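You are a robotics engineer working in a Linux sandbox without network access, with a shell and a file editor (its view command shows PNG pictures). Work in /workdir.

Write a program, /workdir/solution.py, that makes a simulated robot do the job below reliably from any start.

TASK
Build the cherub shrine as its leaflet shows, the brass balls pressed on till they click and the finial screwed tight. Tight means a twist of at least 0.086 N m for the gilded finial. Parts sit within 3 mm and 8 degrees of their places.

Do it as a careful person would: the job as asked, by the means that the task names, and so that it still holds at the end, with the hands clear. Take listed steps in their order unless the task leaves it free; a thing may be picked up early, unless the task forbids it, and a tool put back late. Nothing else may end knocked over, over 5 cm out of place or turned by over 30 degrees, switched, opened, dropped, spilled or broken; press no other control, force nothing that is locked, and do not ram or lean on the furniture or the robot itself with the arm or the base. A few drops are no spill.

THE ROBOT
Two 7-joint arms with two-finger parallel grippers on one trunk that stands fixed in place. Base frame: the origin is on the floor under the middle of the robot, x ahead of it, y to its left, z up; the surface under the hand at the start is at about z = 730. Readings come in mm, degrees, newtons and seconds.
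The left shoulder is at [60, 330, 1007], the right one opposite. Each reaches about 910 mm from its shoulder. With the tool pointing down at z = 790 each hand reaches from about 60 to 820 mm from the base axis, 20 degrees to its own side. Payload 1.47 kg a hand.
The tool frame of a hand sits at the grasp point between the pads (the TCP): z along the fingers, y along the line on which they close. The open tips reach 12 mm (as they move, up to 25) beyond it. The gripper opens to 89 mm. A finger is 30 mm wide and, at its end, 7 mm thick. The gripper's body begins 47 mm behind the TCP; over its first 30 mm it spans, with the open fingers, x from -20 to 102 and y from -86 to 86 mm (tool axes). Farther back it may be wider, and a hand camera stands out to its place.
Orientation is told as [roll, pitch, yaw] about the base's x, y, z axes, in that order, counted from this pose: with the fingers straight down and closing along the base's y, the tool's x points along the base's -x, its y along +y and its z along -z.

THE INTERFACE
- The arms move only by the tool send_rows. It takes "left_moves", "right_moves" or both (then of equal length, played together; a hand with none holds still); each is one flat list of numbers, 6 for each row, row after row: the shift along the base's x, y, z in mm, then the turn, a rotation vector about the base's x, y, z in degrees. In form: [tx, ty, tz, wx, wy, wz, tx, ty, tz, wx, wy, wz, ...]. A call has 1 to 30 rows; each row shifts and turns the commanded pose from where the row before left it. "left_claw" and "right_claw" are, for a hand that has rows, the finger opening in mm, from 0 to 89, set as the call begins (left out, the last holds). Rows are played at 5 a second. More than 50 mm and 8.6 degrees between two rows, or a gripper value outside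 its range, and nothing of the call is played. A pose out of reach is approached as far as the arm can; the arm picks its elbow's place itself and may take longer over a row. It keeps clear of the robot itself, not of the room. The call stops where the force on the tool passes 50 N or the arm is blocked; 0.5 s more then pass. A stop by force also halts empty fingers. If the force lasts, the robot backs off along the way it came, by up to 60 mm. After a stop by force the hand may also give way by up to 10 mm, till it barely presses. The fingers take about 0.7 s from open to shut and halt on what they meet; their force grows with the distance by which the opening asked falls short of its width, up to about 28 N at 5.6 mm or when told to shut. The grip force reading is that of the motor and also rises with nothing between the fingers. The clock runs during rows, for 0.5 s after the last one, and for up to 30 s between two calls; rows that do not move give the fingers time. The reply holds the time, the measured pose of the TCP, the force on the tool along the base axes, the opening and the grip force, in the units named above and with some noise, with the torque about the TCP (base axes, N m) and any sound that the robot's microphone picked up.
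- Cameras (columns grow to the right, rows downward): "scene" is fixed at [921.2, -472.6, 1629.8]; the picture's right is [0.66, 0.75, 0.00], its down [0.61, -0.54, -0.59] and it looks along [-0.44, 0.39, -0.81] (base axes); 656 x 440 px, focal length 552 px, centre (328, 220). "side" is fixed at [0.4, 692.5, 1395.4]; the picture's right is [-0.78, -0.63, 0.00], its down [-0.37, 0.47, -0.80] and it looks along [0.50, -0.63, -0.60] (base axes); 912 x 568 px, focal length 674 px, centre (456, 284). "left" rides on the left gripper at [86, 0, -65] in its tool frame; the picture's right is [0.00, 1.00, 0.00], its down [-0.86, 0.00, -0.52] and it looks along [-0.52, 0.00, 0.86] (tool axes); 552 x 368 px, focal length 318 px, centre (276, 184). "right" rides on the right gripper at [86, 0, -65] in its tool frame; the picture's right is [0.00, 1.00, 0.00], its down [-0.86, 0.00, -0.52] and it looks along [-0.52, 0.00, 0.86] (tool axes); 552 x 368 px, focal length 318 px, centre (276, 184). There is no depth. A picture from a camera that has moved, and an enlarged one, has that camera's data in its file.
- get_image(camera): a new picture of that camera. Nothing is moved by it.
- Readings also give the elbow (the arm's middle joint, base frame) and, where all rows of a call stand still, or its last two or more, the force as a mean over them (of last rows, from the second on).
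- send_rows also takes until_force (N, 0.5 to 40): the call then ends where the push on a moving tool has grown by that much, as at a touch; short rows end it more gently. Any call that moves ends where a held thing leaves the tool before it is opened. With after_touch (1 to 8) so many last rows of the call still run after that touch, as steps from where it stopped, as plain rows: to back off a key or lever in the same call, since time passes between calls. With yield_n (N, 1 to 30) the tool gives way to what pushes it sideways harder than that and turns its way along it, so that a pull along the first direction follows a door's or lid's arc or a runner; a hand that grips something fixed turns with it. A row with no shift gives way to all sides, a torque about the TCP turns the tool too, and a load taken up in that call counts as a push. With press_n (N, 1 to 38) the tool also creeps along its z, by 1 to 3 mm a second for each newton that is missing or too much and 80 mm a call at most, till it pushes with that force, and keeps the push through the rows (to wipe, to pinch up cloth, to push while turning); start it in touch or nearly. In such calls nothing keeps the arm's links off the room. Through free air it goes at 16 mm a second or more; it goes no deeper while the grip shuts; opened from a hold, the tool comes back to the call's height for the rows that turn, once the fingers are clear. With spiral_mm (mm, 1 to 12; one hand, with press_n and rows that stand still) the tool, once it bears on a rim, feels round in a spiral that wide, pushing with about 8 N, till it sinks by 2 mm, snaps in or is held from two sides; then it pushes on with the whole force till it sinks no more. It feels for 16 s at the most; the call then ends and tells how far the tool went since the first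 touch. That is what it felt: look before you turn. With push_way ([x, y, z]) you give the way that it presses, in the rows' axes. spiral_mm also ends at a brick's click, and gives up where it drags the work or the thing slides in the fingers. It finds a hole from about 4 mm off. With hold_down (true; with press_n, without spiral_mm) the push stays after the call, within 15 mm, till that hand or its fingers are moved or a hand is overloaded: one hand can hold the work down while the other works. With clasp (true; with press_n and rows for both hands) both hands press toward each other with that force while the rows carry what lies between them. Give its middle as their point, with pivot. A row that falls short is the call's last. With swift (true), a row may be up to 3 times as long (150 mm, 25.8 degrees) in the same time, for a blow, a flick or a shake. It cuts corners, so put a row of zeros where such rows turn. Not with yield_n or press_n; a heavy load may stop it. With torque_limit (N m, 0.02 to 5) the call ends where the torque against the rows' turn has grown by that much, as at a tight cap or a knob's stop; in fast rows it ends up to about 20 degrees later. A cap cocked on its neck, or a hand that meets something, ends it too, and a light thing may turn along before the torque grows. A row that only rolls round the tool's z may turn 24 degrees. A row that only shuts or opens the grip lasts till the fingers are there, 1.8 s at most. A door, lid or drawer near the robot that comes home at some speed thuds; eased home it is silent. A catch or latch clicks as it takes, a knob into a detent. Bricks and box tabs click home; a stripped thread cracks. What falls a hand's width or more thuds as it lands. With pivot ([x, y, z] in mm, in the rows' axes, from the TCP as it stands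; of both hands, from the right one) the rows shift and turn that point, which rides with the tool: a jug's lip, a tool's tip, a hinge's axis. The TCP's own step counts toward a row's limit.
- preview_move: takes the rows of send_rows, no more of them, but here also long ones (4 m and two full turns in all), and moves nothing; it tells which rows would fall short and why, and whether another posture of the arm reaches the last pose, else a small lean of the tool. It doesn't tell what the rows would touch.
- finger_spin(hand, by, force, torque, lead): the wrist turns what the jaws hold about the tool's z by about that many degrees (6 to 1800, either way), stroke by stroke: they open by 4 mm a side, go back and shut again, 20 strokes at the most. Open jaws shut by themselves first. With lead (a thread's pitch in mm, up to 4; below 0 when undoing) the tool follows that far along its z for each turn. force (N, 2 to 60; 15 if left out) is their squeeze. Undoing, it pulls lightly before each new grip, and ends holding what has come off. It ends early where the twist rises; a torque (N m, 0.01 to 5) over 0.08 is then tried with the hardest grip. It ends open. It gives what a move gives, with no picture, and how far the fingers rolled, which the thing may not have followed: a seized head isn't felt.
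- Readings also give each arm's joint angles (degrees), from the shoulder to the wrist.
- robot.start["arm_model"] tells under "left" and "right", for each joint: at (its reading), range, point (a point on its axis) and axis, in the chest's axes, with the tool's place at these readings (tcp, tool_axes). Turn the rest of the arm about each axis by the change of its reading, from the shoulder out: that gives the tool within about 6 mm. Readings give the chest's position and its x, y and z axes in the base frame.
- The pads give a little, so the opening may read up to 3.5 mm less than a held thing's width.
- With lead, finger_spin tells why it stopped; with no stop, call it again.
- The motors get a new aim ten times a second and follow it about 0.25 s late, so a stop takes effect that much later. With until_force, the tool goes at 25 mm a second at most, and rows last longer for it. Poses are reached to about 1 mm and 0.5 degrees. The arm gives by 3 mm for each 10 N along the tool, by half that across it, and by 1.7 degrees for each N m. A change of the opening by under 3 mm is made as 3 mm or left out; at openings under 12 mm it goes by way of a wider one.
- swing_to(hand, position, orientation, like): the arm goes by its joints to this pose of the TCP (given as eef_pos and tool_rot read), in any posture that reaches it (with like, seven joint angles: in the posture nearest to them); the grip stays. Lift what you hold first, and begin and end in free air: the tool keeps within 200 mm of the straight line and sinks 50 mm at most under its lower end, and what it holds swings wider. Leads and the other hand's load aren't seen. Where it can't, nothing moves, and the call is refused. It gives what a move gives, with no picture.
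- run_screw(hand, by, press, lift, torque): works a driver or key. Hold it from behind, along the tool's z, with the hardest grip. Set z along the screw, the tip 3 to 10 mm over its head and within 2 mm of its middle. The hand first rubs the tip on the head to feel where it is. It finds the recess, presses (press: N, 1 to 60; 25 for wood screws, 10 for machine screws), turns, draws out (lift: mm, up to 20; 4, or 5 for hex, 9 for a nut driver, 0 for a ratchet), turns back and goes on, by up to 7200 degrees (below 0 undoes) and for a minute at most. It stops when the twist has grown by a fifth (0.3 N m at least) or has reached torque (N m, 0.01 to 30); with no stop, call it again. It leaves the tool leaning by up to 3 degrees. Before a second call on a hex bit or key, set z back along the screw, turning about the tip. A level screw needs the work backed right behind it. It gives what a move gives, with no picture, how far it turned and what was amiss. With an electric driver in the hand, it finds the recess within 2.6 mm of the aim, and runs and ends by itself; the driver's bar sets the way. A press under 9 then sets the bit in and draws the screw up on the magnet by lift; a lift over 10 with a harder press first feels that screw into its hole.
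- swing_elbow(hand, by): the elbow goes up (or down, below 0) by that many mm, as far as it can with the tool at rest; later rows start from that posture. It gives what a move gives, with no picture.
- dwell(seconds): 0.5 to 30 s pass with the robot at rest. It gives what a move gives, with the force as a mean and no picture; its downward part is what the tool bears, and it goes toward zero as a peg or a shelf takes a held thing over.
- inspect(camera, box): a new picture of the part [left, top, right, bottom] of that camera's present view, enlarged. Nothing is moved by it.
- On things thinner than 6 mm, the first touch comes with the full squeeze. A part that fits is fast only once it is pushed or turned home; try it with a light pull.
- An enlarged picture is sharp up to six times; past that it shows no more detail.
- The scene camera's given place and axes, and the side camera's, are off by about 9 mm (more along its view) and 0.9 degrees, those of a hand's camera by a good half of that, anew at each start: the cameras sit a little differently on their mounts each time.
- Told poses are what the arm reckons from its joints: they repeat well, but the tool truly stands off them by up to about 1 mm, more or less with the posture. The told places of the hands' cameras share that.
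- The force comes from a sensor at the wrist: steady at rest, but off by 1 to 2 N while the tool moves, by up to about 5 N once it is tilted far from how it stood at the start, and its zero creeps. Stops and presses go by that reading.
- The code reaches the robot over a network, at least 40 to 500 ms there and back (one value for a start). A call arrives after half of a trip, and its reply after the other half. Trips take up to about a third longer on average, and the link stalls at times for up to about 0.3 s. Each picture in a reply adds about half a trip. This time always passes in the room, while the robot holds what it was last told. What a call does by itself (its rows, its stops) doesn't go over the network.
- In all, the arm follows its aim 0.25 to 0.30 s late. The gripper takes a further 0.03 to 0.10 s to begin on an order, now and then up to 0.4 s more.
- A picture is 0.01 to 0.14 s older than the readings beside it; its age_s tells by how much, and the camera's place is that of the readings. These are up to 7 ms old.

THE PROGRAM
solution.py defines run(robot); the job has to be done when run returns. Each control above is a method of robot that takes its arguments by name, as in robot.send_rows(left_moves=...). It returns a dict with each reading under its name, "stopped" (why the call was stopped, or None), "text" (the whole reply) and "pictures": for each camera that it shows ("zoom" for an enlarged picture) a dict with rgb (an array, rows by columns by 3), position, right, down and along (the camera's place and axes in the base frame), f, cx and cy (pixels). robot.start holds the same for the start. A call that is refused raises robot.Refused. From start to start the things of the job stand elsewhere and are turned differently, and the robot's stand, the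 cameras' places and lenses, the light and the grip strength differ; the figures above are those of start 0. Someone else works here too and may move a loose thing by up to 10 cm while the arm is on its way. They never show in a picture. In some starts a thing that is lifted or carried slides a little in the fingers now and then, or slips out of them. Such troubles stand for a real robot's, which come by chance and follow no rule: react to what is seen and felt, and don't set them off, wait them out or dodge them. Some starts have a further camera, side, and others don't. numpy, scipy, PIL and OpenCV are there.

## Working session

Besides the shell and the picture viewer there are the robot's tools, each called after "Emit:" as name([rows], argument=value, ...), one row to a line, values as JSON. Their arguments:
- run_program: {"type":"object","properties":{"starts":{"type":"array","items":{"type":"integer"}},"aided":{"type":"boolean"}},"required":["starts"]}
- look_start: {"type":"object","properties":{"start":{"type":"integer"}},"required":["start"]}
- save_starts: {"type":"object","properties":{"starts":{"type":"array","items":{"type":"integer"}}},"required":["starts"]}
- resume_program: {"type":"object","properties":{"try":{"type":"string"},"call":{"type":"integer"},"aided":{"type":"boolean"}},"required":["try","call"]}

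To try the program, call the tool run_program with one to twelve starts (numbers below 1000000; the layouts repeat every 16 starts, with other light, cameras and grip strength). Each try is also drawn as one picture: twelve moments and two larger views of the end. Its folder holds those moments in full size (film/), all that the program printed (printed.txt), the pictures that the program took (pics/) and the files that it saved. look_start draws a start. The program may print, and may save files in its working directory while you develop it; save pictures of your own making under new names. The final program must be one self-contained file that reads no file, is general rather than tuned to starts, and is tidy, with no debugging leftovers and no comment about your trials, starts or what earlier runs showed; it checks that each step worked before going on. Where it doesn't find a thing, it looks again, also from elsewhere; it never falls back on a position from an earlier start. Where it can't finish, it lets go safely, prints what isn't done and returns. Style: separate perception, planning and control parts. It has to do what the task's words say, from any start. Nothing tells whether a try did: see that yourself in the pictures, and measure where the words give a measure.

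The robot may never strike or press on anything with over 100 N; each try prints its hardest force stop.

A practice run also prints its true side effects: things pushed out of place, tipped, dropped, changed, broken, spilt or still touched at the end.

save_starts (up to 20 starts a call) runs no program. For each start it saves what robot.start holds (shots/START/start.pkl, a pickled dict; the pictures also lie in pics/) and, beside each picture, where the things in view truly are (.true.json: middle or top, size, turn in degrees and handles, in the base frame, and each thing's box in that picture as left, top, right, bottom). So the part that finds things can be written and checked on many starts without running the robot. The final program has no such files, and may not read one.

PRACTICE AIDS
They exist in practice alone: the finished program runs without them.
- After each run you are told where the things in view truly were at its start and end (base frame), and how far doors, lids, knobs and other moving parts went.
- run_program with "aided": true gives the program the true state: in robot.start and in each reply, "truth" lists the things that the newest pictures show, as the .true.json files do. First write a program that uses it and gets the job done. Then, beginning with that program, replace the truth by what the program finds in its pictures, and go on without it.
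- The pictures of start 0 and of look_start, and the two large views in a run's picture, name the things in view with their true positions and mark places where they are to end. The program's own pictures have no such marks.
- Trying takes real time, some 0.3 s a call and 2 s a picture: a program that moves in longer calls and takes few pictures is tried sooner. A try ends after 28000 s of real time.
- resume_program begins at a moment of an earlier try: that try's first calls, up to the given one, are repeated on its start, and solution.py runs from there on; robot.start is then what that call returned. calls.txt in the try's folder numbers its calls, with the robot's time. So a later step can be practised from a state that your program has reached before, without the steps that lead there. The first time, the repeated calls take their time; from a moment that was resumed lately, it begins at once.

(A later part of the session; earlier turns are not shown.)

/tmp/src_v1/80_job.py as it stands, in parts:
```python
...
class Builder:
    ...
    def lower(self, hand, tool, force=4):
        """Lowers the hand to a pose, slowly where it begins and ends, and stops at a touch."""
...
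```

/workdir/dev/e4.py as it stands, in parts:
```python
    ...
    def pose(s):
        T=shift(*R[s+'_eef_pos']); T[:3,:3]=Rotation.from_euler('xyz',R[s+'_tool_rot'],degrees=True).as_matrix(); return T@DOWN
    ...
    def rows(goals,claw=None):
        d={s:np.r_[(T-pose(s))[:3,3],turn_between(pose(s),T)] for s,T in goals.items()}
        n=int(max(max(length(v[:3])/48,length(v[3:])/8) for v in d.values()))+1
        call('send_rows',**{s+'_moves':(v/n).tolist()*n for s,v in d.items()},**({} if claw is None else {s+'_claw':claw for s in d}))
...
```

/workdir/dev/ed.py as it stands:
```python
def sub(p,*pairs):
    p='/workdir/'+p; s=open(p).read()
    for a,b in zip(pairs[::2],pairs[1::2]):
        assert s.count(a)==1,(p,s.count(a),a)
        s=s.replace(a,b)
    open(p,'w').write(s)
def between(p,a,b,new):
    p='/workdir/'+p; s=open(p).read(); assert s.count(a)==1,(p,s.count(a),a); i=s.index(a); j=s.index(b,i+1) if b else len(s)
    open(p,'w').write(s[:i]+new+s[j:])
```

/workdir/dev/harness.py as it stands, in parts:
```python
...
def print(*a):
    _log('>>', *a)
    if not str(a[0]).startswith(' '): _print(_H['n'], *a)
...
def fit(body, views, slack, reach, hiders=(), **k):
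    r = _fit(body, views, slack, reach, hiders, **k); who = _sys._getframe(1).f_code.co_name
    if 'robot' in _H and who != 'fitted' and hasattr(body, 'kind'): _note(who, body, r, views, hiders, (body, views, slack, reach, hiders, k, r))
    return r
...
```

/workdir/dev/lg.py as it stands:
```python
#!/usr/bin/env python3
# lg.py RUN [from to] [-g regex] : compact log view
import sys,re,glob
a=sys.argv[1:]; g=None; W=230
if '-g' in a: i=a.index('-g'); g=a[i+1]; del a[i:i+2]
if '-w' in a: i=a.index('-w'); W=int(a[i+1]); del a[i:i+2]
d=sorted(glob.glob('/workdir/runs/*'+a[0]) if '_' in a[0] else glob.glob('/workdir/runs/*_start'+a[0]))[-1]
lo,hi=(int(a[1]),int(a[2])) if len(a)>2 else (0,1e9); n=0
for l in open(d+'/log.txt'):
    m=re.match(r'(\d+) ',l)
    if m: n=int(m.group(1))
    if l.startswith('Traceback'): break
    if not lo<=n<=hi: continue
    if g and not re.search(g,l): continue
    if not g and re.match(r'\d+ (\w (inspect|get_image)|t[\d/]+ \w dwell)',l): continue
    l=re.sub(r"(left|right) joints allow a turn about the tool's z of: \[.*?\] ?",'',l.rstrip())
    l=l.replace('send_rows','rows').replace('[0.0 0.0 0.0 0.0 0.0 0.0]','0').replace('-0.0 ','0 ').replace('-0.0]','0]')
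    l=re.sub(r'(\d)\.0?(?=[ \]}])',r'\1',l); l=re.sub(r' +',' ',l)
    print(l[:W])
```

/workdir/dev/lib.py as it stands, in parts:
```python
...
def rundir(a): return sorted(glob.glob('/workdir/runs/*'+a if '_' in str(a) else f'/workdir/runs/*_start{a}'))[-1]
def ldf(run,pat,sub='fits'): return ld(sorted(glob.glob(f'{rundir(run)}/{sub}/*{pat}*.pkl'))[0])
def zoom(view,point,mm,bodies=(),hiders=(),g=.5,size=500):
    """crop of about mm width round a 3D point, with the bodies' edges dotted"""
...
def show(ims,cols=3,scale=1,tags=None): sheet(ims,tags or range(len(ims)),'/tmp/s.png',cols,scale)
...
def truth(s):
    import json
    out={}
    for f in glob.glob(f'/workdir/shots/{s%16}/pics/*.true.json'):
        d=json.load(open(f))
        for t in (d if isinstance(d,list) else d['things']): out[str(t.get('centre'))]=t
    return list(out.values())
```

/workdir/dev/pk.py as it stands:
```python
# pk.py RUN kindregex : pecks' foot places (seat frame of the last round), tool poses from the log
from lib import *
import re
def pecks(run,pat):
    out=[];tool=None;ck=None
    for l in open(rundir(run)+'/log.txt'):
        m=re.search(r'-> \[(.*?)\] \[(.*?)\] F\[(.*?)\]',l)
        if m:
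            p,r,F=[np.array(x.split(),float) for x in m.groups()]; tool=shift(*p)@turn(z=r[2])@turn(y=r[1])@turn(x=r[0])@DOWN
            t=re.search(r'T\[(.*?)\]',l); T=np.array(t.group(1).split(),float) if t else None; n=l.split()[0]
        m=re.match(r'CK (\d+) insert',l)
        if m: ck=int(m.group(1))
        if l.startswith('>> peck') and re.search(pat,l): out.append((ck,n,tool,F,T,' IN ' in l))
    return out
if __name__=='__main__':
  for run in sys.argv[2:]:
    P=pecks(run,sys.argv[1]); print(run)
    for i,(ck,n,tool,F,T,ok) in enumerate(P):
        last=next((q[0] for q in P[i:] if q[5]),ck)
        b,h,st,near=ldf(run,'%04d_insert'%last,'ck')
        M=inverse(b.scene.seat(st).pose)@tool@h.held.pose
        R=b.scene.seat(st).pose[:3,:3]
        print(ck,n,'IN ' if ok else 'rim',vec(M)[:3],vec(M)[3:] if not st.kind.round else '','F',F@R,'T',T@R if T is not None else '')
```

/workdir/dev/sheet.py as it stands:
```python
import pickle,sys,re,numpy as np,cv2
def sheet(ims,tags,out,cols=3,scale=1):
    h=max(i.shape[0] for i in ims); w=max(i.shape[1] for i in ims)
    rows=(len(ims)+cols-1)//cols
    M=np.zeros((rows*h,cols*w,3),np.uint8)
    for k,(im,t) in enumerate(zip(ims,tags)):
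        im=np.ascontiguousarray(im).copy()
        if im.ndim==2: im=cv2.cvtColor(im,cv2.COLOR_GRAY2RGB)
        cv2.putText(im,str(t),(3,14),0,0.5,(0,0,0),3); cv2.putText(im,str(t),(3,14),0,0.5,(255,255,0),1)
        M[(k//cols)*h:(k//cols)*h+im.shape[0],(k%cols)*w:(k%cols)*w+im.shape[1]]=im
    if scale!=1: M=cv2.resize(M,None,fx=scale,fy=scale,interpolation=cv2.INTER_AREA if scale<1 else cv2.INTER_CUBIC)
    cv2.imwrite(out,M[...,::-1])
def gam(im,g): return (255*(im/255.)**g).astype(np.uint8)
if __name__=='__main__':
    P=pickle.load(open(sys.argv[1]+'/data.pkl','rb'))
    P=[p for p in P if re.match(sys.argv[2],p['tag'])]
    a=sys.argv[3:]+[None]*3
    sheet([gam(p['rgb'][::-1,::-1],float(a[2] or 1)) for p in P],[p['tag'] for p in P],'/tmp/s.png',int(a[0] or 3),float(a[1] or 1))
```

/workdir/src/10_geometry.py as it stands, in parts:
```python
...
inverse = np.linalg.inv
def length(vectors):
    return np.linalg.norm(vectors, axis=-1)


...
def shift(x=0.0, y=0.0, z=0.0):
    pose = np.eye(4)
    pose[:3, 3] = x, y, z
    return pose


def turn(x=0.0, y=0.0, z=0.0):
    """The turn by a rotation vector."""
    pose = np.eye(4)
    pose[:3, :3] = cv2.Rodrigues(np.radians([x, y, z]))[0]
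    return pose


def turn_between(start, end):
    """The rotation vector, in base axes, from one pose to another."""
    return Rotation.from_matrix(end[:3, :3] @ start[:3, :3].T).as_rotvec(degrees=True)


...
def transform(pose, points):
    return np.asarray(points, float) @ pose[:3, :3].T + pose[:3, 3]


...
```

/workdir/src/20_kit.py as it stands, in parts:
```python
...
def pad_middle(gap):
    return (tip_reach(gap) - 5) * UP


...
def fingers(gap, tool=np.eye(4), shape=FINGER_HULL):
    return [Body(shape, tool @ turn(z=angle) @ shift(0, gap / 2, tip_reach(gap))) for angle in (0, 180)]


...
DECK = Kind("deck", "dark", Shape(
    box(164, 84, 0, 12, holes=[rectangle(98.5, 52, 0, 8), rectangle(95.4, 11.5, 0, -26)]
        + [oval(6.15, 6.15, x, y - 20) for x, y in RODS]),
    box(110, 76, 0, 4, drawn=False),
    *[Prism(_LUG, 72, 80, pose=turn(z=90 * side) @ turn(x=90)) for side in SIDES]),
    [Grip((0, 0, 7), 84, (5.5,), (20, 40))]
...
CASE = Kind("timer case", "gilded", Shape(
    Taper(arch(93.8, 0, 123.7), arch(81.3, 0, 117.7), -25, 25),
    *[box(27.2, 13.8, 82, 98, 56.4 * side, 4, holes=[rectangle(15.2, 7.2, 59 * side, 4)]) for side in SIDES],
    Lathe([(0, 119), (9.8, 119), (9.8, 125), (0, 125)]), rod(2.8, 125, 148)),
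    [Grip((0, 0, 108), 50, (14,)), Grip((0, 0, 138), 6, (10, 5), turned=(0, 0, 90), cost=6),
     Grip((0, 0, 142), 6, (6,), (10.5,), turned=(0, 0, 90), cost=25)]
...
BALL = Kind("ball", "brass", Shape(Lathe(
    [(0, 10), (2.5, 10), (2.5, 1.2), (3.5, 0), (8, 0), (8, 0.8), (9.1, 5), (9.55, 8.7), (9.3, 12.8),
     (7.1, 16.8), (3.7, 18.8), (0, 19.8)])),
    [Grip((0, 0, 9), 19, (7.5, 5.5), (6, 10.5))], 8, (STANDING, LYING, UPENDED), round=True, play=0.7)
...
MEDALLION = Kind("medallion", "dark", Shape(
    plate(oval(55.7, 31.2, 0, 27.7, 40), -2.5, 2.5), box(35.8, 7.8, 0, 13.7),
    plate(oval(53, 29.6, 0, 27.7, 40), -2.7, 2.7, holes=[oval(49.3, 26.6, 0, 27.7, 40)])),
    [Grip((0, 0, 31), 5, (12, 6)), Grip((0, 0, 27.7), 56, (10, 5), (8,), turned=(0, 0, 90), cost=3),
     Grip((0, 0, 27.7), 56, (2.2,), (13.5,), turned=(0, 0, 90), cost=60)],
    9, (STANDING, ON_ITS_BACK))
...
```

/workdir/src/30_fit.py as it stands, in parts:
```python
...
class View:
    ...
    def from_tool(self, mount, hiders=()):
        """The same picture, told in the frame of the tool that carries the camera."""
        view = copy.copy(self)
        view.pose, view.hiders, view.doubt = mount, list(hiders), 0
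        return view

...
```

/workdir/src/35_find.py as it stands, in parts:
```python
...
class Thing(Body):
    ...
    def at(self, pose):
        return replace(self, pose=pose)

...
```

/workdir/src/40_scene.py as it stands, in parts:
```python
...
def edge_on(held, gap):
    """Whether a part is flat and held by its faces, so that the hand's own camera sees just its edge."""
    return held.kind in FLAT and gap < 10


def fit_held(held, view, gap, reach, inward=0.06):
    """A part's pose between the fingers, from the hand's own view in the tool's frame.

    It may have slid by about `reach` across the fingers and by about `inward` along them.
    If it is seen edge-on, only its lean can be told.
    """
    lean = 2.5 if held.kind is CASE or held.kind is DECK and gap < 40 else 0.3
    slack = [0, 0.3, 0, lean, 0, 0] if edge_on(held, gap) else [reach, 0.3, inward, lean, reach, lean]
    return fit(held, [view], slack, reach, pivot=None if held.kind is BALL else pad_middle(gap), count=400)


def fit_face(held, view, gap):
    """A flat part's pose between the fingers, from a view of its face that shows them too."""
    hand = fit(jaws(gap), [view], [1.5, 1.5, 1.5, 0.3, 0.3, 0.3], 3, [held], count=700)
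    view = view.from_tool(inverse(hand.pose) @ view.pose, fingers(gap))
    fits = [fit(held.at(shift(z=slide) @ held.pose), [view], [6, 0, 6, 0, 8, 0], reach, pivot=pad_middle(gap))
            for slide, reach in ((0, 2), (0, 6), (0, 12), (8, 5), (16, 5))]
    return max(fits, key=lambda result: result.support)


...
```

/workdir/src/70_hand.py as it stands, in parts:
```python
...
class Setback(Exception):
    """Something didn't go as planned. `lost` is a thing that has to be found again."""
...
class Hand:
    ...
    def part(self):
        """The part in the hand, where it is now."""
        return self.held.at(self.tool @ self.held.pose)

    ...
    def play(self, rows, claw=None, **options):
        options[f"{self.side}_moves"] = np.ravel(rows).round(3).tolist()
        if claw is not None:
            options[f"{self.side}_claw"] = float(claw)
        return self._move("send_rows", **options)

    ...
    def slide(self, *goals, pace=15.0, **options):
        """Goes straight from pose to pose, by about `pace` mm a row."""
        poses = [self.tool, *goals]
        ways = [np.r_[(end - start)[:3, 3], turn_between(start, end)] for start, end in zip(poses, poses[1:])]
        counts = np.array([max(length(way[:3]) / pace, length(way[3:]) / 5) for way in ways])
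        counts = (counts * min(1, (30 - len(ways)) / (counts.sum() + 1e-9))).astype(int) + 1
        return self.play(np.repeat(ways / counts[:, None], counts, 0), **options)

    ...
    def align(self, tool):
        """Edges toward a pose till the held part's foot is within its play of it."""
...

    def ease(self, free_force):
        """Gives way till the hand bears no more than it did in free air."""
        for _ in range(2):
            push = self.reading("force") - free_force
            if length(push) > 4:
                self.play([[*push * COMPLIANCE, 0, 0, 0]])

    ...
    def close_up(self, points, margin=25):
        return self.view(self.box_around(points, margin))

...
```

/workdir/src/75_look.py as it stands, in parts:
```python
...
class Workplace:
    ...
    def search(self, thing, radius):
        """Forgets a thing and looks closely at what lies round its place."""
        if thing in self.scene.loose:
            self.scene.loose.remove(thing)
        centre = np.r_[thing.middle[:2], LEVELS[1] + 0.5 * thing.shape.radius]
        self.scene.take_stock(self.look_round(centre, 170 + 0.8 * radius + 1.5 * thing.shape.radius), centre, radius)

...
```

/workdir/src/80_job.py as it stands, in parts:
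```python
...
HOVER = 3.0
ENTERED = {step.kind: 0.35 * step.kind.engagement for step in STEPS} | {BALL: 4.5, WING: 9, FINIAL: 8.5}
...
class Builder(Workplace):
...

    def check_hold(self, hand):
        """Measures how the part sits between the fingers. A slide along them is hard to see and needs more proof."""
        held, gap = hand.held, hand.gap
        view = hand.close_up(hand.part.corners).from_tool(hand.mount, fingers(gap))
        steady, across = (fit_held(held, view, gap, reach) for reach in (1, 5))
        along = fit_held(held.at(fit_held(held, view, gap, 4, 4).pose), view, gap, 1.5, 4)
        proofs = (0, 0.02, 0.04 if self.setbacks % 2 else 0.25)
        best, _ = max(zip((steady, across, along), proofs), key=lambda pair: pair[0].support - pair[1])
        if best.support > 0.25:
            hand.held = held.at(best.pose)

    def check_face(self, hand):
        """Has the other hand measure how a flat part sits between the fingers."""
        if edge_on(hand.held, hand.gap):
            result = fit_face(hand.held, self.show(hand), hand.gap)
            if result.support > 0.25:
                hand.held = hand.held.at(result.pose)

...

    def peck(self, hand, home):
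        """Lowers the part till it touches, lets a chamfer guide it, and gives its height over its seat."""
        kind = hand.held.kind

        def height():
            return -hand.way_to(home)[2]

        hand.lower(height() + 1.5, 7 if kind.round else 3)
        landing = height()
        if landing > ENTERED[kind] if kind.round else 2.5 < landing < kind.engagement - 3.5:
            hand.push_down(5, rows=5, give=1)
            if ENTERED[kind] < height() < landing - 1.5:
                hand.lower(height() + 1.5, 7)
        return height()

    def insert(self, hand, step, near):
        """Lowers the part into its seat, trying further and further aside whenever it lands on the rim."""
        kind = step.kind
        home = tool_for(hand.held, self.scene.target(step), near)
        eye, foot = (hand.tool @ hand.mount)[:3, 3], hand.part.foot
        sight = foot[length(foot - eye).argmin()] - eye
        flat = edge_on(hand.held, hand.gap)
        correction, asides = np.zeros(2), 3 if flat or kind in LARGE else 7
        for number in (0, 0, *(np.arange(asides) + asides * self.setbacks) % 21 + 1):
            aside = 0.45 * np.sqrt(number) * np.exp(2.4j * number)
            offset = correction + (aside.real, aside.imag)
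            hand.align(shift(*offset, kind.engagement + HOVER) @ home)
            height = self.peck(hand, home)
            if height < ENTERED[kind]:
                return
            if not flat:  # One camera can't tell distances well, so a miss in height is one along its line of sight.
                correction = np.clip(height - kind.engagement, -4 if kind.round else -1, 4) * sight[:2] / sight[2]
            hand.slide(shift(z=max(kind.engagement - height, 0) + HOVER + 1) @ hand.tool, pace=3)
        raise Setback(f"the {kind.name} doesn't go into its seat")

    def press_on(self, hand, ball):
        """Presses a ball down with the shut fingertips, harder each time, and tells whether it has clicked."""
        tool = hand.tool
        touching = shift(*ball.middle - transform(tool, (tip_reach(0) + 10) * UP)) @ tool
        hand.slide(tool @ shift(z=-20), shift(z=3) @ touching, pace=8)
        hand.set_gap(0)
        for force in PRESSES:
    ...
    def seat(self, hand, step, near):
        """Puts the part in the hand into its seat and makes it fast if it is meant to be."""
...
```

```bash
cd /workdir/dev; python3 lg.py 042_start71 186 199 -w 130 | cut -c1-130; python3 lg.py 042_start71 263 400 -g "peck|Step|MOVE|fit_held|snap" -w 100 | awk '!/peck ball rim/ || !(n++%5)' | head -30; cat > /tmp/x.py <<'E'
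from lib import *
fs=sorted(glob.glob(rundir('042_start71')+'/fits/*fit_held_ball.pkl'))
ims=[];tags=[]
for f in fs[:15]:
    body,views,slack,reach,hiders,k,r=ld(f)
    ims.append(zoom(views[0],ld(fs[0])[0].middle,44,[body.at(r.pose)],size=300,g=.7)); tags.append(f.split('/')[-1][:8]+' %.2f'%r.support)
show(ims,5,1,tags)
E
python3 - < /tmp/x.py
```

```text
187 t254/337 l rows {moves: 2x0 claw: 30} -> [299.9 -138.8 838.7] [0 0 150.2] F[-0.4 0.3 -0.1] g30.0
 FIT 0188_052_pick_ball sup 0.76 ext 54 moved [-0.19 -1.68 0.35 -0 -0 2.24]
 FIT 0188_053_pick_ball sup 0.34 ext 127 moved [ 1.27 -0.63 -0.41 0 -0 -8.25]
189 t255/338 l rows {moves: 2x[-0.4 -1.4 -19.8 0 0 -0.2]} -> [299 -139.5 818.8] [0 0 149.7] F[-0.4 -0.2 -0.1] g30.0
190 t259/340 l rows {until_force: 6 moves: 14x[0.5 -0.7 -49.9 0 0 0.3]} -> [299.7 -140.7 769] [0 0 150.2] F[-0.3 0 0] g30.0
191 t260/344 l rows {moves: 2x0 claw: 0} -> [299.7 -140.6 769] [0 0 150.2] F[-0.3 0.1 0] g18.8
192 t262/348 l rows {moves: 7x[0 0 44 0 0 0]} -> [299.6 -140.3 814.1] [0.1 0 150.2] F[-0.3 -0.2 -0.7] g18.8
CK 192 seat ball
193 t264/351 l swing_to -> [421.4 -78.4 881.2] [0 0 150.2] F[-0.4 -0.2 -0.6] g18.8
194 t266/354 l swing_to -> [525.6 18.5 869.7] [0 0 150.2] F[-0.6 0.1 -0.5] g18.8
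 FIT 0196_054_follow_host_plinth sup 0.85 ext 1042 moved [-0.22 -0.11 0 0 0 0.23]
 FIT 0196_055_follow_host_plinth sup 0.83 ext 1055 moved [-0.25 0.15 -0 -0 0 0.24]
 FIT 0197_056_fit_held_ball sup 0.52 ext 53 moved [ 4.03 -0.04 0.1 -0.34 -6.57 -0.03]
 FIT 0197_057_fit_held_ball sup 0.62 ext 51 moved [ 4.39 -0.08 0.02 -0.36 -11.69 -0.1 ]
 FIT 0197_058_fit_held_ball sup 0.67 ext 51 moved [ 1.14 -0.03 2.88 -0.36 -1.82 -0.01]
 FIT 0197_059_fit_held_ball sup 0.68 ext 50 moved [ 0.06 0 -0.04 -0.34 -0.14 -0.01]
198 t270/361 l rows {moves: 4x[-6.9 5 -22.8 -5.5 -10.3 -0.2]} -> [518.9 25.1 845.4] [-0.6 11.5 149.7] F[-0.5 -0.1 -0.1] g18.8
>> peck ball rim [ 2.11 -1.24 -5.55 0.06 -0.02 0.14]
>> peck ball rim [ -1.49 -0.84 -11.35 0.21 -0.34 -0.22]
>> Step 6: the ball doesn't go into its seat.
 FIT 0297_072_fit_held_ball sup 0.73 ext 53 moved [ 0.1 -0.05 0 -0.03 -0.07 0.01]
 FIT 0297_073_fit_held_ball sup 0.74 ext 52 moved [ 0.11 -0.04 0 -0.02 -0.28 -0 ]
 FIT 0297_074_fit_held_ball sup 0.74 ext 52 moved [-0.22 -0.03 0.29 -0.03 0.74 -0 ]
 FIT 0297_075_fit_held_ball sup 0.74 ext 52 moved [-0.06 -0.02 0.05 -0.02 0.01 -0 ]
 FIT 0300_076_fit_held_ball sup 0.65 ext 53 moved [ 0.02 0.02 0.01 -0.03 -0.05 -0 ]
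>> peck ball rim [ 1.44 0.03 -5.86 0.11 0.15 0.03]
>> Step 6: the ball doesn't go into its seat.
 FIT 0347_078_fit_held_ball sup 0.82 ext 52 moved [ 0.1 -0.06 0.01 -0 -0.2 -0 ]
 FIT 0347_079_fit_held_ball sup 0.84 ext 52 moved [ 0.11 -0.06 0 -0 -0.32 -0 ]
 FIT 0347_080_fit_held_ball sup 0.83 ext 53 moved [-0.29 -0.05 0.37 -0 0.8 -0 ]
 FIT 0347_081_fit_held_ball sup 0.83 ext 53 moved [-0.03 0 0.04 -0.02 0.05 -0 ]
MOVE left ball [347, -61, 751] up1 s0.87 -> [518 24 814] cost 0 w 19 lean 0 0.0
 FIT 0372_086_fit_held_ball sup 0.61 ext 50 moved [-0.1 -0.02 -0.06 0.05 1.98 -0.01]
 FIT 0372_087_fit_held_ball sup 0.64 ext 50 moved [-0.22 -0.02 -0.05 0.04 5.2 0.01]
 FIT 0372_088_fit_held_ball sup 0.73 ext 49 moved [ 1.49 -0.03 -1.51 0.01 -0.87 0 ]
 FIT 0372_089_fit_held_ball sup 0.73 ext 49 moved [ 0.04 -0 -0.03 0.01 -0.13 -0 ]
 FIT 0375_090_fit_held_ball sup 0.73 ext 40 moved [ 0.01 -0 0 -0.02 -0.02 -0 ]
>> peck ball IN [-0.64 0.37 -4.26 0.03 -0.15 0 ]
381 t514/1275 l rows {press_n: 27 push_way: [0 0 -1] yield_n: 1.5 moves: 8x0} -> [516.4 25.1 849] [0
MOVE left ball [406, 194, 752] up1 s0.87 -> [ 523 -114 814] cost 0 w 19 lean 0 0.0
 FIT 0396_096_fit_held_ball sup 0.73 ext 51 moved [ 0.1 -0.02 -0.04 -0.13 1.6 -0.01]
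 FIT 0396_097_fit_held_ball sup 0.76 ext 51 moved [-0.01 -0.02 -0.02 -0.05 4.22 -0 ]
 FIT 0396_098_fit_held_ball sup 0.78 ext 52 moved [ 1 -0.04 -0.9 -0.11 0.2 -0 ]
 FIT 0396_099_fit_held_ball sup 0.79 ext 52 moved [-0 -0.01 0 -0.1 0 -0.01]
 FIT 0399_100_fit_held_ball sup 0.71 ext 37 moved [ 0.09 -0 -0.01 -0.07 -0.01 -0.01]
```

View /tmp/s.png

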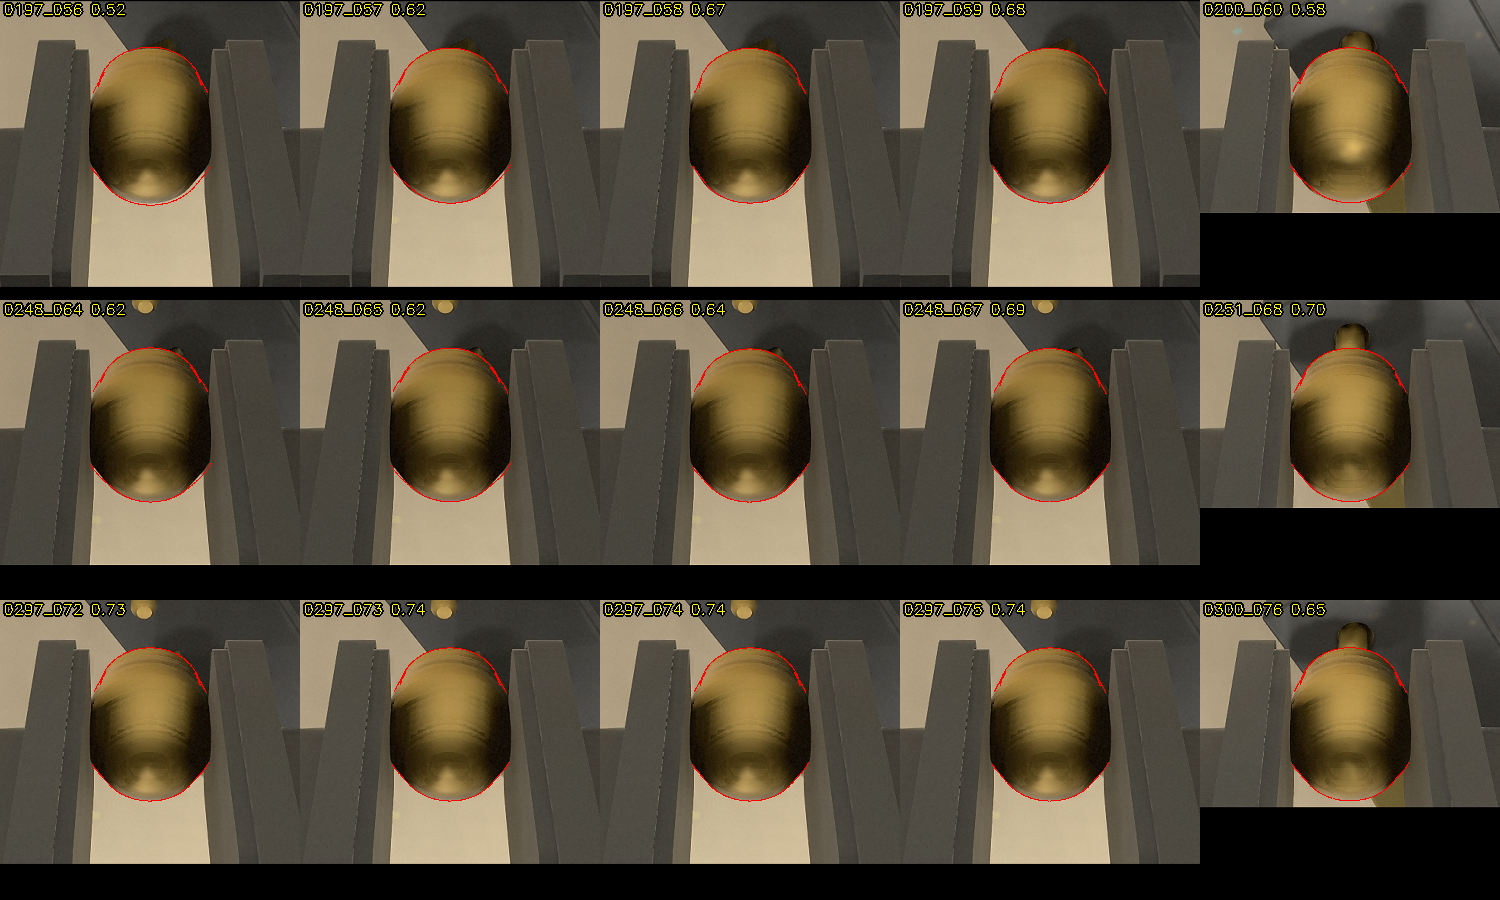

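```bash
cd /workdir/dev; cat > sl.py <<'E'
import re,glob,numpy as np,sys,collections
base=collections.defaultdict(list); rows=[]
for f in sorted(g for p in sys.argv[1:] for g in glob.glob(f'/workdir/runs/{p}_start*/log.txt')):
    cur=None
    for l in open(f):
        if l.startswith('MOVE'):
            cur=dict(run=f[14:17]+f[-10:-8],kind=re.match(r'MOVE \w+ (.*?) \[',l).group(1),fits=[],pecks=[],lean=l.split('lean')[1].split(),w=re.search(r' w (\S+)',l).group(1)); rows.append(cur)
        if cur is None: continue
        m=re.search(r'FIT (\d+)_\d+_fit_held\S* sup (\S+) ext \S+ moved \[(.*?)\]',l)
        if m: cur['fits'].append((m.group(1),float(m.group(2)),np.array(m.group(3).split(),float)))
        m=re.search(r'peck .* (IN|rim) \[(.*?)\]',l)
        if m: cur['pecks'].append((m.group(1),-float(m.group(2).split()[2])))
n=0
for r in rows:
    F=r['fits']
    if len(F)<4 or r['kind'] in('wing','cherub panel') or r['kind']=='medallion' and float(r['w'])<10: continue
    n+=1
    k=1 if F[1][1]-.02>F[0][1] else 0; x=F[k][2][0]
    if abs(x)<1.5 and F[3][1]<F[k][1]+.2:
        if r['pecks']: base[r['kind']].append((r['pecks'][-1][1],x,F[k][2][4],len(r['pecks'])))
    else: print(r['run'],F[0][0],r['kind'],r['lean'],'steady %.2f x%.1f|across %.2f x%.1f r%.1f|along %.2f'%(F[0][1],F[0][2][0],F[1][1],F[1][2][0],F[1][2][4],F[3][1]),(F[2][2]+F[3][2])[[0,2,4]].round(1),len(r['pecks']),[p[1] for p in r['pecks'][:2]+r['pecks'][-1:]])
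print(n)
for k,v in base.items(): print(k,len(v),'h,x,rot,pecks mean',np.mean(v,0).round(1),'sd',np.std(v,0).round(1))
E
python3 sl.py 027 037 042
```

```text
02740 0534 finial ['8.0', '61.0'] steady 0.46 x-2.4|across 0.46 x-2.5 r-1.0|along 0.53 [-0.7 -1.6 -0.9] 0 []
02741 0107 leg ['0.0', '0.0'] steady 0.50 x-1.8|across 0.50 x-1.7 r1.4|along 0.71 [ 0.5 -2.6 -0.2] 1 [-1.18, -1.18]
02741 0294 ball ['0.0', '0.0'] steady 0.54 x3.4|across 0.58 x3.5 r-7.6|along 0.65 [1.  2.4 1.3] 1 [3.67, 3.67]
02743 0138 leg ['0.0', '0.0'] steady 0.54 x-1.7|across 0.54 x-1.7 r1.0|along 0.66 [-0.2 -1.4  0.2] 2 [48.61, -1.19, -1.19]
02743 0177 leg ['0.0', '0.0'] steady 0.57 x-2.9|across 0.58 x-2.9 r2.7|along 0.62 [ 0.4 -3.1  0.1] 2 [47.31, -1.49, -1.49]
03750 0099 leg ['0.0', '0.0'] steady 0.45 x-1.7|across 0.45 x-1.7 r1.1|along 0.65 [ 0.1 -1.9  0.2] 1 [-1.62, -1.62]
03758 0303 ball ['3.0', '51.0'] steady 0.43 x1.6|across 0.44 x2.0 r-8.7|along 0.55 [ 7.3 -6.7  1.8] 0 []
03759 0340 ball ['7.0', '7.0'] steady 0.50 x-1.7|across 0.48 x-1.6 r-2.0|along 0.79 [ 0.5 -2.4  0.4] 1 [3.17, 3.17]
03763 0319 ball ['6.0', '53.0'] steady 0.32 x-0.2|across 0.34 x6.8 r-24.3|along 0.54 [ 13.6 -10.4  -5.6] 0 []
04264 0867 medallion ['38.0', '38.0'] steady 0.70 x-1.6|across 0.57 x1.1 r-10.0|along 0.60 [ -5.    5.1 -10.1] 2 [6.55, -1.25, -1.25]
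04265 0584 candle ['0.0', '0.0'] steady 0.49 x-1.6|across 0.51 x-1.7 r0.4|along 0.57 [ 1.6 -2.9 -2.6] 1 [-1.2, -1.2]
04267 0333 timer case ['30.0', '30.0'] steady 0.45 x-0.2|across 0.55 x-2.2 r3.7|along 0.57 [-1.3  1.5  0.1] 0 []
04269 0552 finial ['14.0', '53.0'] steady 0.37 x-3.6|across 0.37 x-3.7 r0.5|along 0.48 [-0.9 -2.9  0.2] 0 []
04271 0197 ball ['0.0', '0.0'] steady 0.52 x4.0|across 0.62 x4.4 r-11.7|along 0.68 [ 1.2  2.8 -2. ] 27 [8.51, 8.51, 11.56]
04271 0446 ball ['8.0', '7.0'] steady 0.59 x-1.5|across 0.67 x-1.7 r7.3|along 0.73 [ 1.  -2.5 -1.1] 1 [2.86, 2.86]
04273 0211 ball ['0.0', '0.0'] steady 0.46 x-2.2|across 0.47 x-2.1 r3.6|along 0.74 [ 0.8 -3.1 -1.7] 1 [3.72, 3.72]
501
leg 118 h,x,rot,pecks mean [ 0.1 -0.   0.1  1. ] sd [0.4 0.3 0.3 0.1]
deck 29 h,x,rot,pecks mean [0.9 0.1 0.  1.3] sd [0.5 0.3 0.3 0.8]
ball 110 h,x,rot,pecks mean [ 2.5 -0.3  1.6  1. ] sd [0.4 0.3 2.  0.5]
timer case 26 h,x,rot,pecks mean [ 0.4 -0.  -0.1  4. ] sd [2.  0.4 0.7 3.8]
cog 20 h,x,rot,pecks mean [ 0.1 -0.3 -0.3  1. ] sd [0.2 0.4 0.3 0. ]
finial 20 h,x,rot,pecks mean [ 6.3 -0.5 -2.   1. ] sd [0.3 0.4 0.6 0. ]
cup 40 h,x,rot,pecks mean [ 0.2 -0.2  0.1  1. ] sd [0.3 0.3 0.3 0. ]
candle 39 h,x,rot,pecks mean [-0.4 -0.5 -0.5  1. ] sd [0.4 0.5 0.6 0. ]
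medallion 19 h,x,rot,pecks mean [ 0.4 -0.2 -1.2  3.8] sd [0.9 0.3 1.3 3.6]
```

```bash
cd /workdir/dev; cat > /tmp/e.py <<'E'
from ed import *
between('src/40_scene.py','def fit_held(','def fit_face(','''def fit_held(held, view, gap, across, along=0.06):
    """A part's pose between the fingers, from the hand's own view in the tool's frame.

    It may have slid by about so much `across` the fingers and `along` them. If it is seen
    edge-on, only its lean can be told, and a ball's outline tells nothing of its turn.
    """
    reach = max(across, along)
    lean = 2.5 if held.kind is CASE or held.kind is DECK and gap < 40 else 0.3
    slack = [across, 0.3, along, lean, 0.3 if held.kind is BALL else reach, lean]
    if edge_on(held, gap):
        slack = [0, 0.3, 0, lean, 0, 0]
    return fit(held, [view], slack, reach, pivot=pad_middle(gap), count=400)


def fit_slid(held, view, gap, anyhow):
    """The pose of a part that may have slid in the fingers.

    One camera hardly tells a slide across them from one along them. The second is the likelier
    for all but small shifts, unless the part is suspected to have slid `anyhow`.
    """
    best, wide = (fit_held(held, view, gap, across) for across in (1, 5))
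    if wide.support > best.support + 0.02:
        best = wide
    along = fit_held(held, view, gap, 0.06, 6)
    if along.support > best.support + (-0.05 if length(held.at(best.pose).middle - held.middle) > 1.4 else 0.2):
        best = along
    free = fit_held(held.at(best.pose), view, gap, 4, 4)
    return free if free.support > best.support + (0.04 if anyhow else 0.25) else best


''')
between('src/80_job.py','    def check_hold(','    def check_face(','''    def check_hold(self, hand):
        """Measures how the part sits between the fingers."""
        view = hand.close_up(hand.part.corners).from_tool(hand.mount, fingers(hand.gap))
        result = fit_slid(hand.held, view, hand.gap, anyhow=self.setbacks % 2)
        if result.support > 0.25:
            hand.held = hand.held.at(result.pose)

''')
E
python3 - < /tmp/e.py
cat > /tmp/x.py <<'E'
from lib import *
import collections
R=collections.defaultdict(list)
for run in sorted(glob.glob('/workdir/runs/027_start4[0135]')+glob.glob('/workdir/runs/037_start5[09]')+glob.glob('/workdir/runs/042_start*')):
    seats=[int(os.path.basename(f)[:4]) for f in glob.glob(run+'/ck/*_seat.pkl')]
    fs=sorted(glob.glob(run+'/fits/*fit_held*.pkl')); seen=set(); last=None
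    for f in fs:
        n=os.path.basename(f)[:4]
        if n in seen: continue
        seen.add(n); body,views,slack,reach,hiders,k,r=ld(f)
        if reach!=1 or slack[0]==0: continue
        gap=2*views[0].hiders[0].pose[1,3]
        res=fit_slid(body,views[0],gap,False); d=np.r_[body.at(res.pose).middle-body.middle,turn_between(body.pose,res.pose)][[0,2,4]]
        if length(d[:2])>1.3: print(run[-11:],n,body.kind.name,d,'%.2f'%res.support)
        else: R[body.kind.name].append(d)
for k,v in R.items(): print(k,len(v),np.mean(v,0),np.std(v,0))
E
python3 - < /tmp/x.py
```

```text
027_start40 0534 finial [-0.02 -2.16 -0.55] 0.52
027_start41 0107 leg [ 0.03 -2.12 -0.11] 0.69
027_start41 0294 ball [0.05 3.39 0.34] 0.55
027_start43 0138 leg [-0.02 -1.56  0.15] 0.63
027_start43 0177 leg [-0.01 -2.75  0.23] 0.60
037_start50 0099 leg [-0.01 -1.85  0.21] 0.66
037_start59 0340 ball [ 0.03 -1.99  0.02] 0.77
042_start64 0867 medallion [-1.57  0.03  0.45] 0.70
042_start65 0584 candle [ 0.05 -1.52 -1.22] 0.57
042_start67 0333 timer case [-1.93  3.98  3.34] 0.53
042_start69 0552 finial [-0.03 -3.67 -0.03] 0.51
042_start71 0197 ball [0.02 3.9  0.13] 0.63
042_start71 0446 ball [-1.34 -0.1   0.52] 0.52
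042_start71 0617 cog [-0.02 -1.65 -0.4 ] 0.61
042_start73 0211 ball [ 0.03 -2.37  0.05] 0.73
leg 69 [-0.05 -0.04  0.18] [0.32 0.15 0.44]
deck 15 [ 0.12 -0.07  0.07] [0.31 0.13 0.36]
ball 63 [-0.21 -0.05  0.14] [0.28 0.03 0.16]
timer case 24 [-0.    0.02 -0.17] [0.41 0.15 0.69]
cherub panel 17 [-0. -0. -0.] [0.   0.02 0.  ]
wing 6 [-0. -0.  0.] [0. 0. 0.]
cog 9 [-0.1  -0.02 -0.15] [0.26 0.02 0.18]
finial 21 [-0.48 -0.01 -1.29] [0.34 0.06 0.86]
cup 22 [-0.15 -0.03  0.1 ] [0.33 0.02 0.26]
candle 21 [-0.41 -0.02 -0.38] [0.45 0.04 0.74]
medallion 10 [-0.3   0.06 -1.02] [0.29 0.17 1.49]
```

```bash
cd /workdir/dev; cat > pp.py <<'E'
# pp.py KIND RUNPREFIX.. : scatter of peck foot places
from pk import *
im=np.full((600,1200,3),255,np.uint8); S=100
for j,pat in enumerate(sys.argv[1].split(',')):
  ox=300+600*j
  for t in range(-2,3): cv2.line(im,(ox+t*S,0),(ox+t*S,600),(200,200,200) if t else (0,0,0)); cv2.line(im,(ox-290,300+t*S),(ox+290,300+t*S),(200,200,200) if t else (0,0,0))
  cv2.putText(im,pat,(ox-280,20),0,.6,(0,0,0))
  for d in sorted(g for p in sys.argv[2:] for g in glob.glob(f'/workdir/runs/{p}_start*')):
    run=os.path.basename(d); P=pecks(run,pat); cache={}
    for ck,n,tool,F,T,ok in P:
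        if ck not in cache: cache[ck]=ldf(run,'%04d_insert'%ck,'ck')
        b,h,st,near=cache[ck]
        M=inverse(b.scene.seat(st).pose)@tool@h.held.pose
        p=(int(ox+S*M[0,3]),int(300-S*M[1,3]))
        cv2.circle(im,p,4,(0,160,0) if ok else (0,0,255),-1); cv2.putText(im,run[-2:],(p[0]+4,p[1]),0,.3,(90,90,90))
cv2.imwrite('/tmp/s.png',im)
E
python3 pp.py medallion,case 027 037 042
```

```text
(no output)
```

View /tmp/s.png

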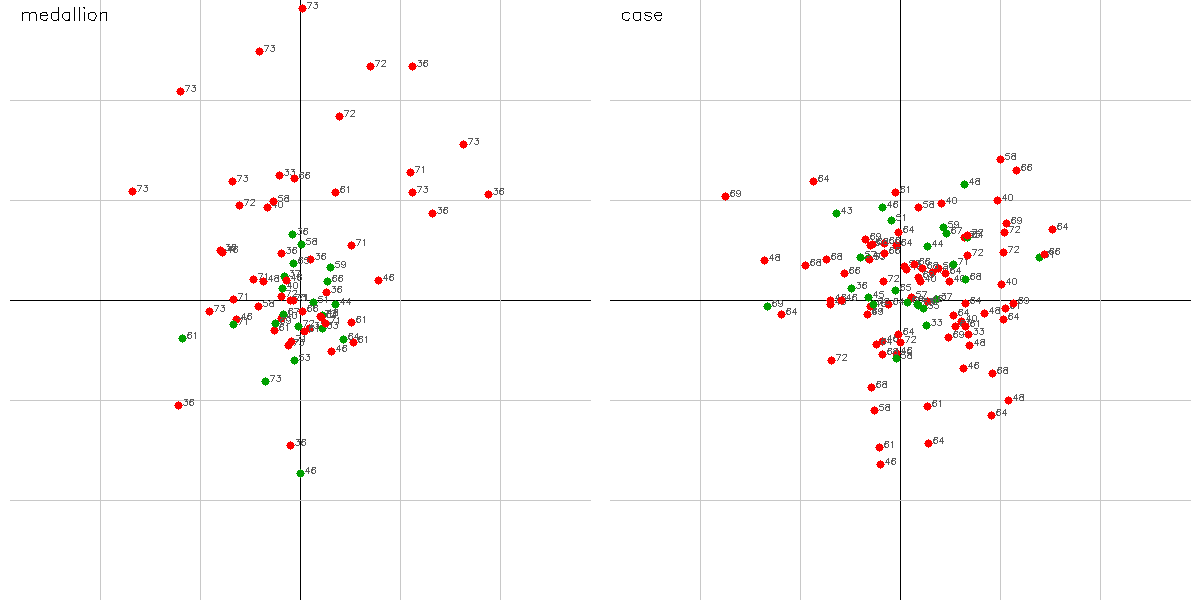

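```bash
cd /workdir/dev; cat > /tmp/e.py <<'E'
from ed import *
sub('src/40_scene.py','''    along = fit_held(held, view, gap, 0.06, 6)
    if along.support > best.support + (-0.05 if length(held.at(best.pose).middle - held.middle) > 1.4 else 0.2):
''','''    along, pad = fit_held(held, view, gap, 0.06, 6), pad_middle(gap)
    shifted = length(transform(best.pose @ inverse(held.pose), pad) - pad) > 1.3
    if along.support > best.support + (-0.05 if shifted else 0.15):
''')
sub('src/80_job.py','''            hand.slide(shift(z=max(kind.engagement - height, 0) + HOVER + 1) @ hand.tool, pace=3)
        raise Setback(f"the {kind.name} doesn't go into its seat")
''','''            hand.slide(shift(z=max(kind.engagement - height, 0) + HOVER + 1) @ hand.tool, pace=3)
        if kind in (DECK, CASE, MEDALLION):
            hand.align(shift(z=kind.engagement + HOVER) @ home)
            self.peck(hand, home)
            hand.feel_round()
            if self.peck(hand, home) < ENTERED[kind]:
                return
        raise Setback(f"the {kind.name} doesn't go into its seat")
''','''        """Lowers the part into its seat, trying further and further aside whenever it lands on the rim."""
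''','''        """Lowers the part into its seat, trying further and further aside whenever it lands on the rim.

        A part that sits firmly in the fingers is at last rubbed round on the rim.
        """
''')
sub('src/70_hand.py','''    def ease(self''','''    def feel_round(self):
        """Goes round in a small spiral, pressing lightly, till the held part sinks."""
        self.play(np.zeros((3, 6)), press_n=8, push_way=[0, 0, -1], spiral_mm=3)

    def ease(self''')
E
python3 - < /tmp/e.py
```

```text
(no output)
```

```bash
cd /workdir/dev; cat > /tmp/e.py <<'E'
from ed import *
sub('src/80_job.py','''        if kind in (DECK, CASE, MEDALLION):
            hand.align(shift(z=kind.engagement + HOVER) @ home)
            self.peck(hand, home)
            hand.feel_round()
            if self.peck(hand, home) < ENTERED[kind]:
                return
''','','''        for number in (0, 0, *(np.arange(asides) + asides * self.setbacks) % 21 + 1):
''','''        numbers = (0, 0, *(np.arange(asides) + asides * self.setbacks) % 21 + 1, 0)
        for count, number in enumerate(numbers, 1):
''','''            height = self.peck(hand, home)
''','''            height = self.peck(hand, home, rub=count == len(numbers) and kind in (DECK, CASE, MEDALLION))
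''','''    def peck(self, hand, home):''','''    def peck(self, hand, home, rub):''','''                hand.lower(height() + 1.5, 7)
        return height()
''','''                hand.lower(height() + 1.5, 7)
        if rub and height() > ENTERED[kind]:
            hand.feel_round()
        return height()
''')
E
python3 - < /tmp/e.py; python3 lg.py 042_start68 414 440 -w 170 | grep -v FIT| cut -c1-200; cat > /tmp/x.py <<'E'
from lib import *
sc,v,c,r=ld(sorted(f for f in glob.glob(rundir('042_start68')+'/ck/04[34]*stock.pkl'))[0])
show([gam(x.rgb,.7) for x in v],3)
E
python3 - < /tmp/x.py
```

```text
414 t616/938 r rows {moves: 2x0 claw: 14} -> [756.5 -300 959.8] [2.1 -0.2 -90.1] F[0.1 0.1 0.4] g13.5
416 t617/940 r rows {moves: 2x[6.3 0.8 -20.4 0.2 0.1 0.2]} -> [762.5 -299.9 939.1] [1.8 0.2 -89.7] F[-0.2 0.6 0.6] g13.5
417 t621/943 r rows {until_force: 6 moves: 15x[8.4 1 -49.6 -0.2 -0.2 -0.2]} -> [771.6 -298.6 889.4] [2 -0.2 -89.7] F[0.1 0.4 0.2] g13.5
418 t622/947 r rows {moves: 2x0 claw: 0} -> [771.5 -298.3 889.3] [2 -0.2 -89.6] F[0 0.1 0.1] g2.4
419 t624/951 r rows {moves: 7x[-7.1 -0.3 44 0 0 0]} -> [764.3 -298.9 933.7] [2 -0.2 -89.6] F[0.1 0.5 -0.5] g2.4
CK 419 seat cherub panel
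420 t628/955 r swing_to -> [419.4 -150.1 1130.5] [2 0 179.9] F[-0.2 0.4 -0.5] g2.4
422 t630/958 l rows {moves: 2x0 claw: 70} -> [284.8 424.7 1129.8] [0.1 0.2 -180] F[-0.9 -0.4 0.7] g69.9
423 t634/962 l swing_to -> [419.1 17 1212.3] [-0.3 -24 -90] F[-0.9 -0.1 0.5] g69.9
426 t639/970 l swing_to -> [284.8 425.4 1129.8] [0 0.2 -179.7] F[-0.6 -0.4 0.7] g69.9
427 t641/972 r swing_to -> [476.4 -73.2 1134.8] [0.7 -0.4 -174.3] F[0.2 0.6 -0.4] g2.4
428 t643/976 r swing_to -> [598.3 69.3 993.9] [0.3 -0.6 -169.1] F[-0.4 0.4 -0.3] g0 T[-0.06 -0.08 0] heard: thud stopped (right hand): the held thing left the tool
>> Step 11: the cherub panel slipped out of the fingers.
CK 429 recover
430 t645/978 r rows {moves: 2x0 claw: 8} -> [598.2 68.9 993.5] [0.3 -0.7 -169.2] F[0.4 0.5 0.3] g8.1
431 t647/979 r rows {moves: 6x[-23.2 -17.2 70 0 0 0]} -> [574.9 51.2 1062.9] [0.3 -0.7 -169.2] F[0 0.4 0] g8.1
432 t649/981 r swing_to -> [555.6 72.8 1110.7] [0 31.1 179.7] F[1.7 1.1 -1] g8.1
435 t652/984 r swing_to -> [445 167.9 1061.4] [35.4 34.2 -130.6] F[2.1 0.7 -1.6] g8.1
438 t656/987 r swing_to -> [575.5 -61.2 1083.9] [-14.6 4.3 115.3] F[1 0.6 0] g8.1
CK 440 stock
STOCK 1.0s {'cherub panel': -1} plinth [621, -19, 777] up1 s0.81
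```

View /tmp/s.png

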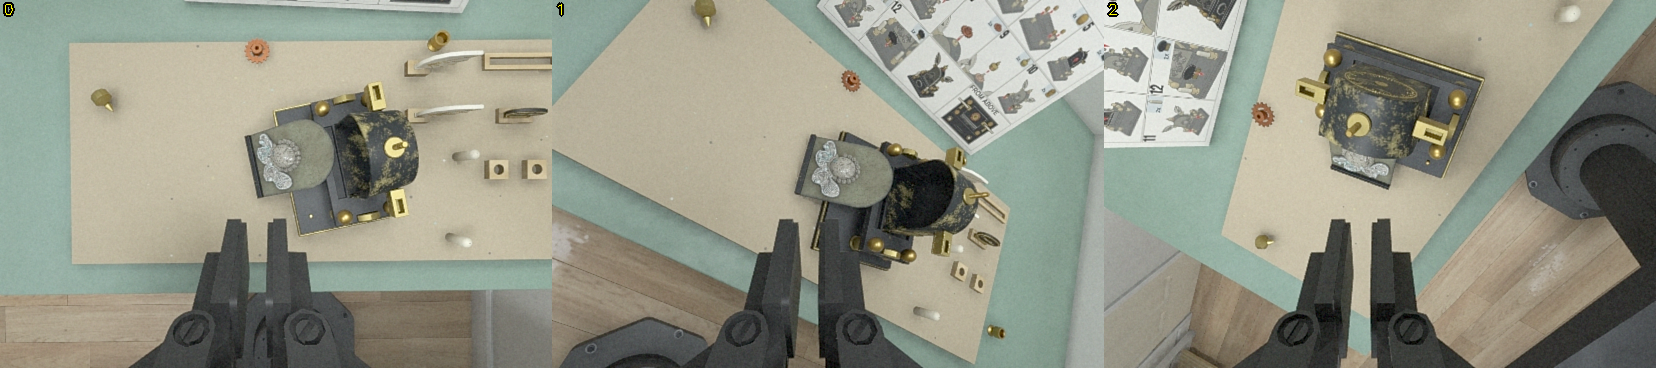

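```bash
cd /workdir/dev; cat > slips.py <<'E'
import re,glob,collections,sys
N=collections.Counter()
for f in sorted(g for p in sys.argv[1:] for g in glob.glob(f'/workdir/runs/{p}_start*/log.txt')):
    t0=0;last=''
    for l in open(f):
        m=re.match(r'(\d+) t(\d+)/',l)
        if m:
            t=int(m.group(2))
            if 'claw: 0}' in l: t0=t; z0=float(re.search(r'-> \[(.*?)\]',l).group(1).split()[2])
            if 'dwell' not in l: last=l;tl=t
        if l.startswith('MOVE'): N[re.match(r'MOVE \w+ (.*?) \[',l).group(1)]+=1
        if 'slipped out' in l: print(f[14:25],last.split()[0],l[3:].split(' slipped')[0],'dt',tl-t0,last.split()[3],'dz %.0f'%(float(re.search(r'-> \[(.*?)\]',last).group(1).split()[2])-z0),'thud' in last)
print(sum(N.values()),dict(N))
E
python3 slips.py '02[0-3]' 027 037 042; python3 - <<'E'
from lib import *
for t in truth(4):
    if any(k in t['name'] for k in('panel','wing','medal')): print(t)
E
```

```text
{'name': 'cherub panel', 'centre': [767.0, -300.0, 807.0], 'size': [94.0, 16.0, 131.0], 'yaw': -90.0, 'tilt': 0, 'foot_top_z': [742.0, 873.0], 'box': [0, 275, 39, 324]}
{'name': 'resin wing', 'centre': [760.0, -172.0, 775.0], 'size': [65.0, 6.0, 68.0], 'yaw': -90.0, 'tilt': 3, 'foot_top_z': [739.0, 811.0], 'box': [42, 275, 95, 303]}
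{'name': 'resin wing', 'centre': [690.0, -172.0, 775.0], 'size': [65.0, 6.0, 68.0], 'yaw': -90.0, 'tilt': 3, 'foot_top_z': [739.0, 811.0], 'box': [24, 243, 90, 270]}
{'name': 'oval medallion', 'centre': [690.0, -290.0, 764.0], 'size': [56.0, 8.0, 44.0], 'yaw': -90.0, 'tilt': 0, 'foot_top_z': [742.0, 786.0], 'box': [0, 240, 7, 254]}Traceback (most recent call last):
  File "/workdir/dev/slips.py", line 12, in <module>
    if 'slipped out' in l: print(f[14:25],last.split()[0],l[3:].split(' slipped')[0],'dt',tl-t0,last.split()[3],'dz %.0f'%(float(re.search(r'-> \[(.*?)\]',last).group(1).split()[2])-z0),'thud' in last)
                                                                                                                                                                                      ^^
NameError: name 'z0' is not defined. Did you mean: 't0'?
```

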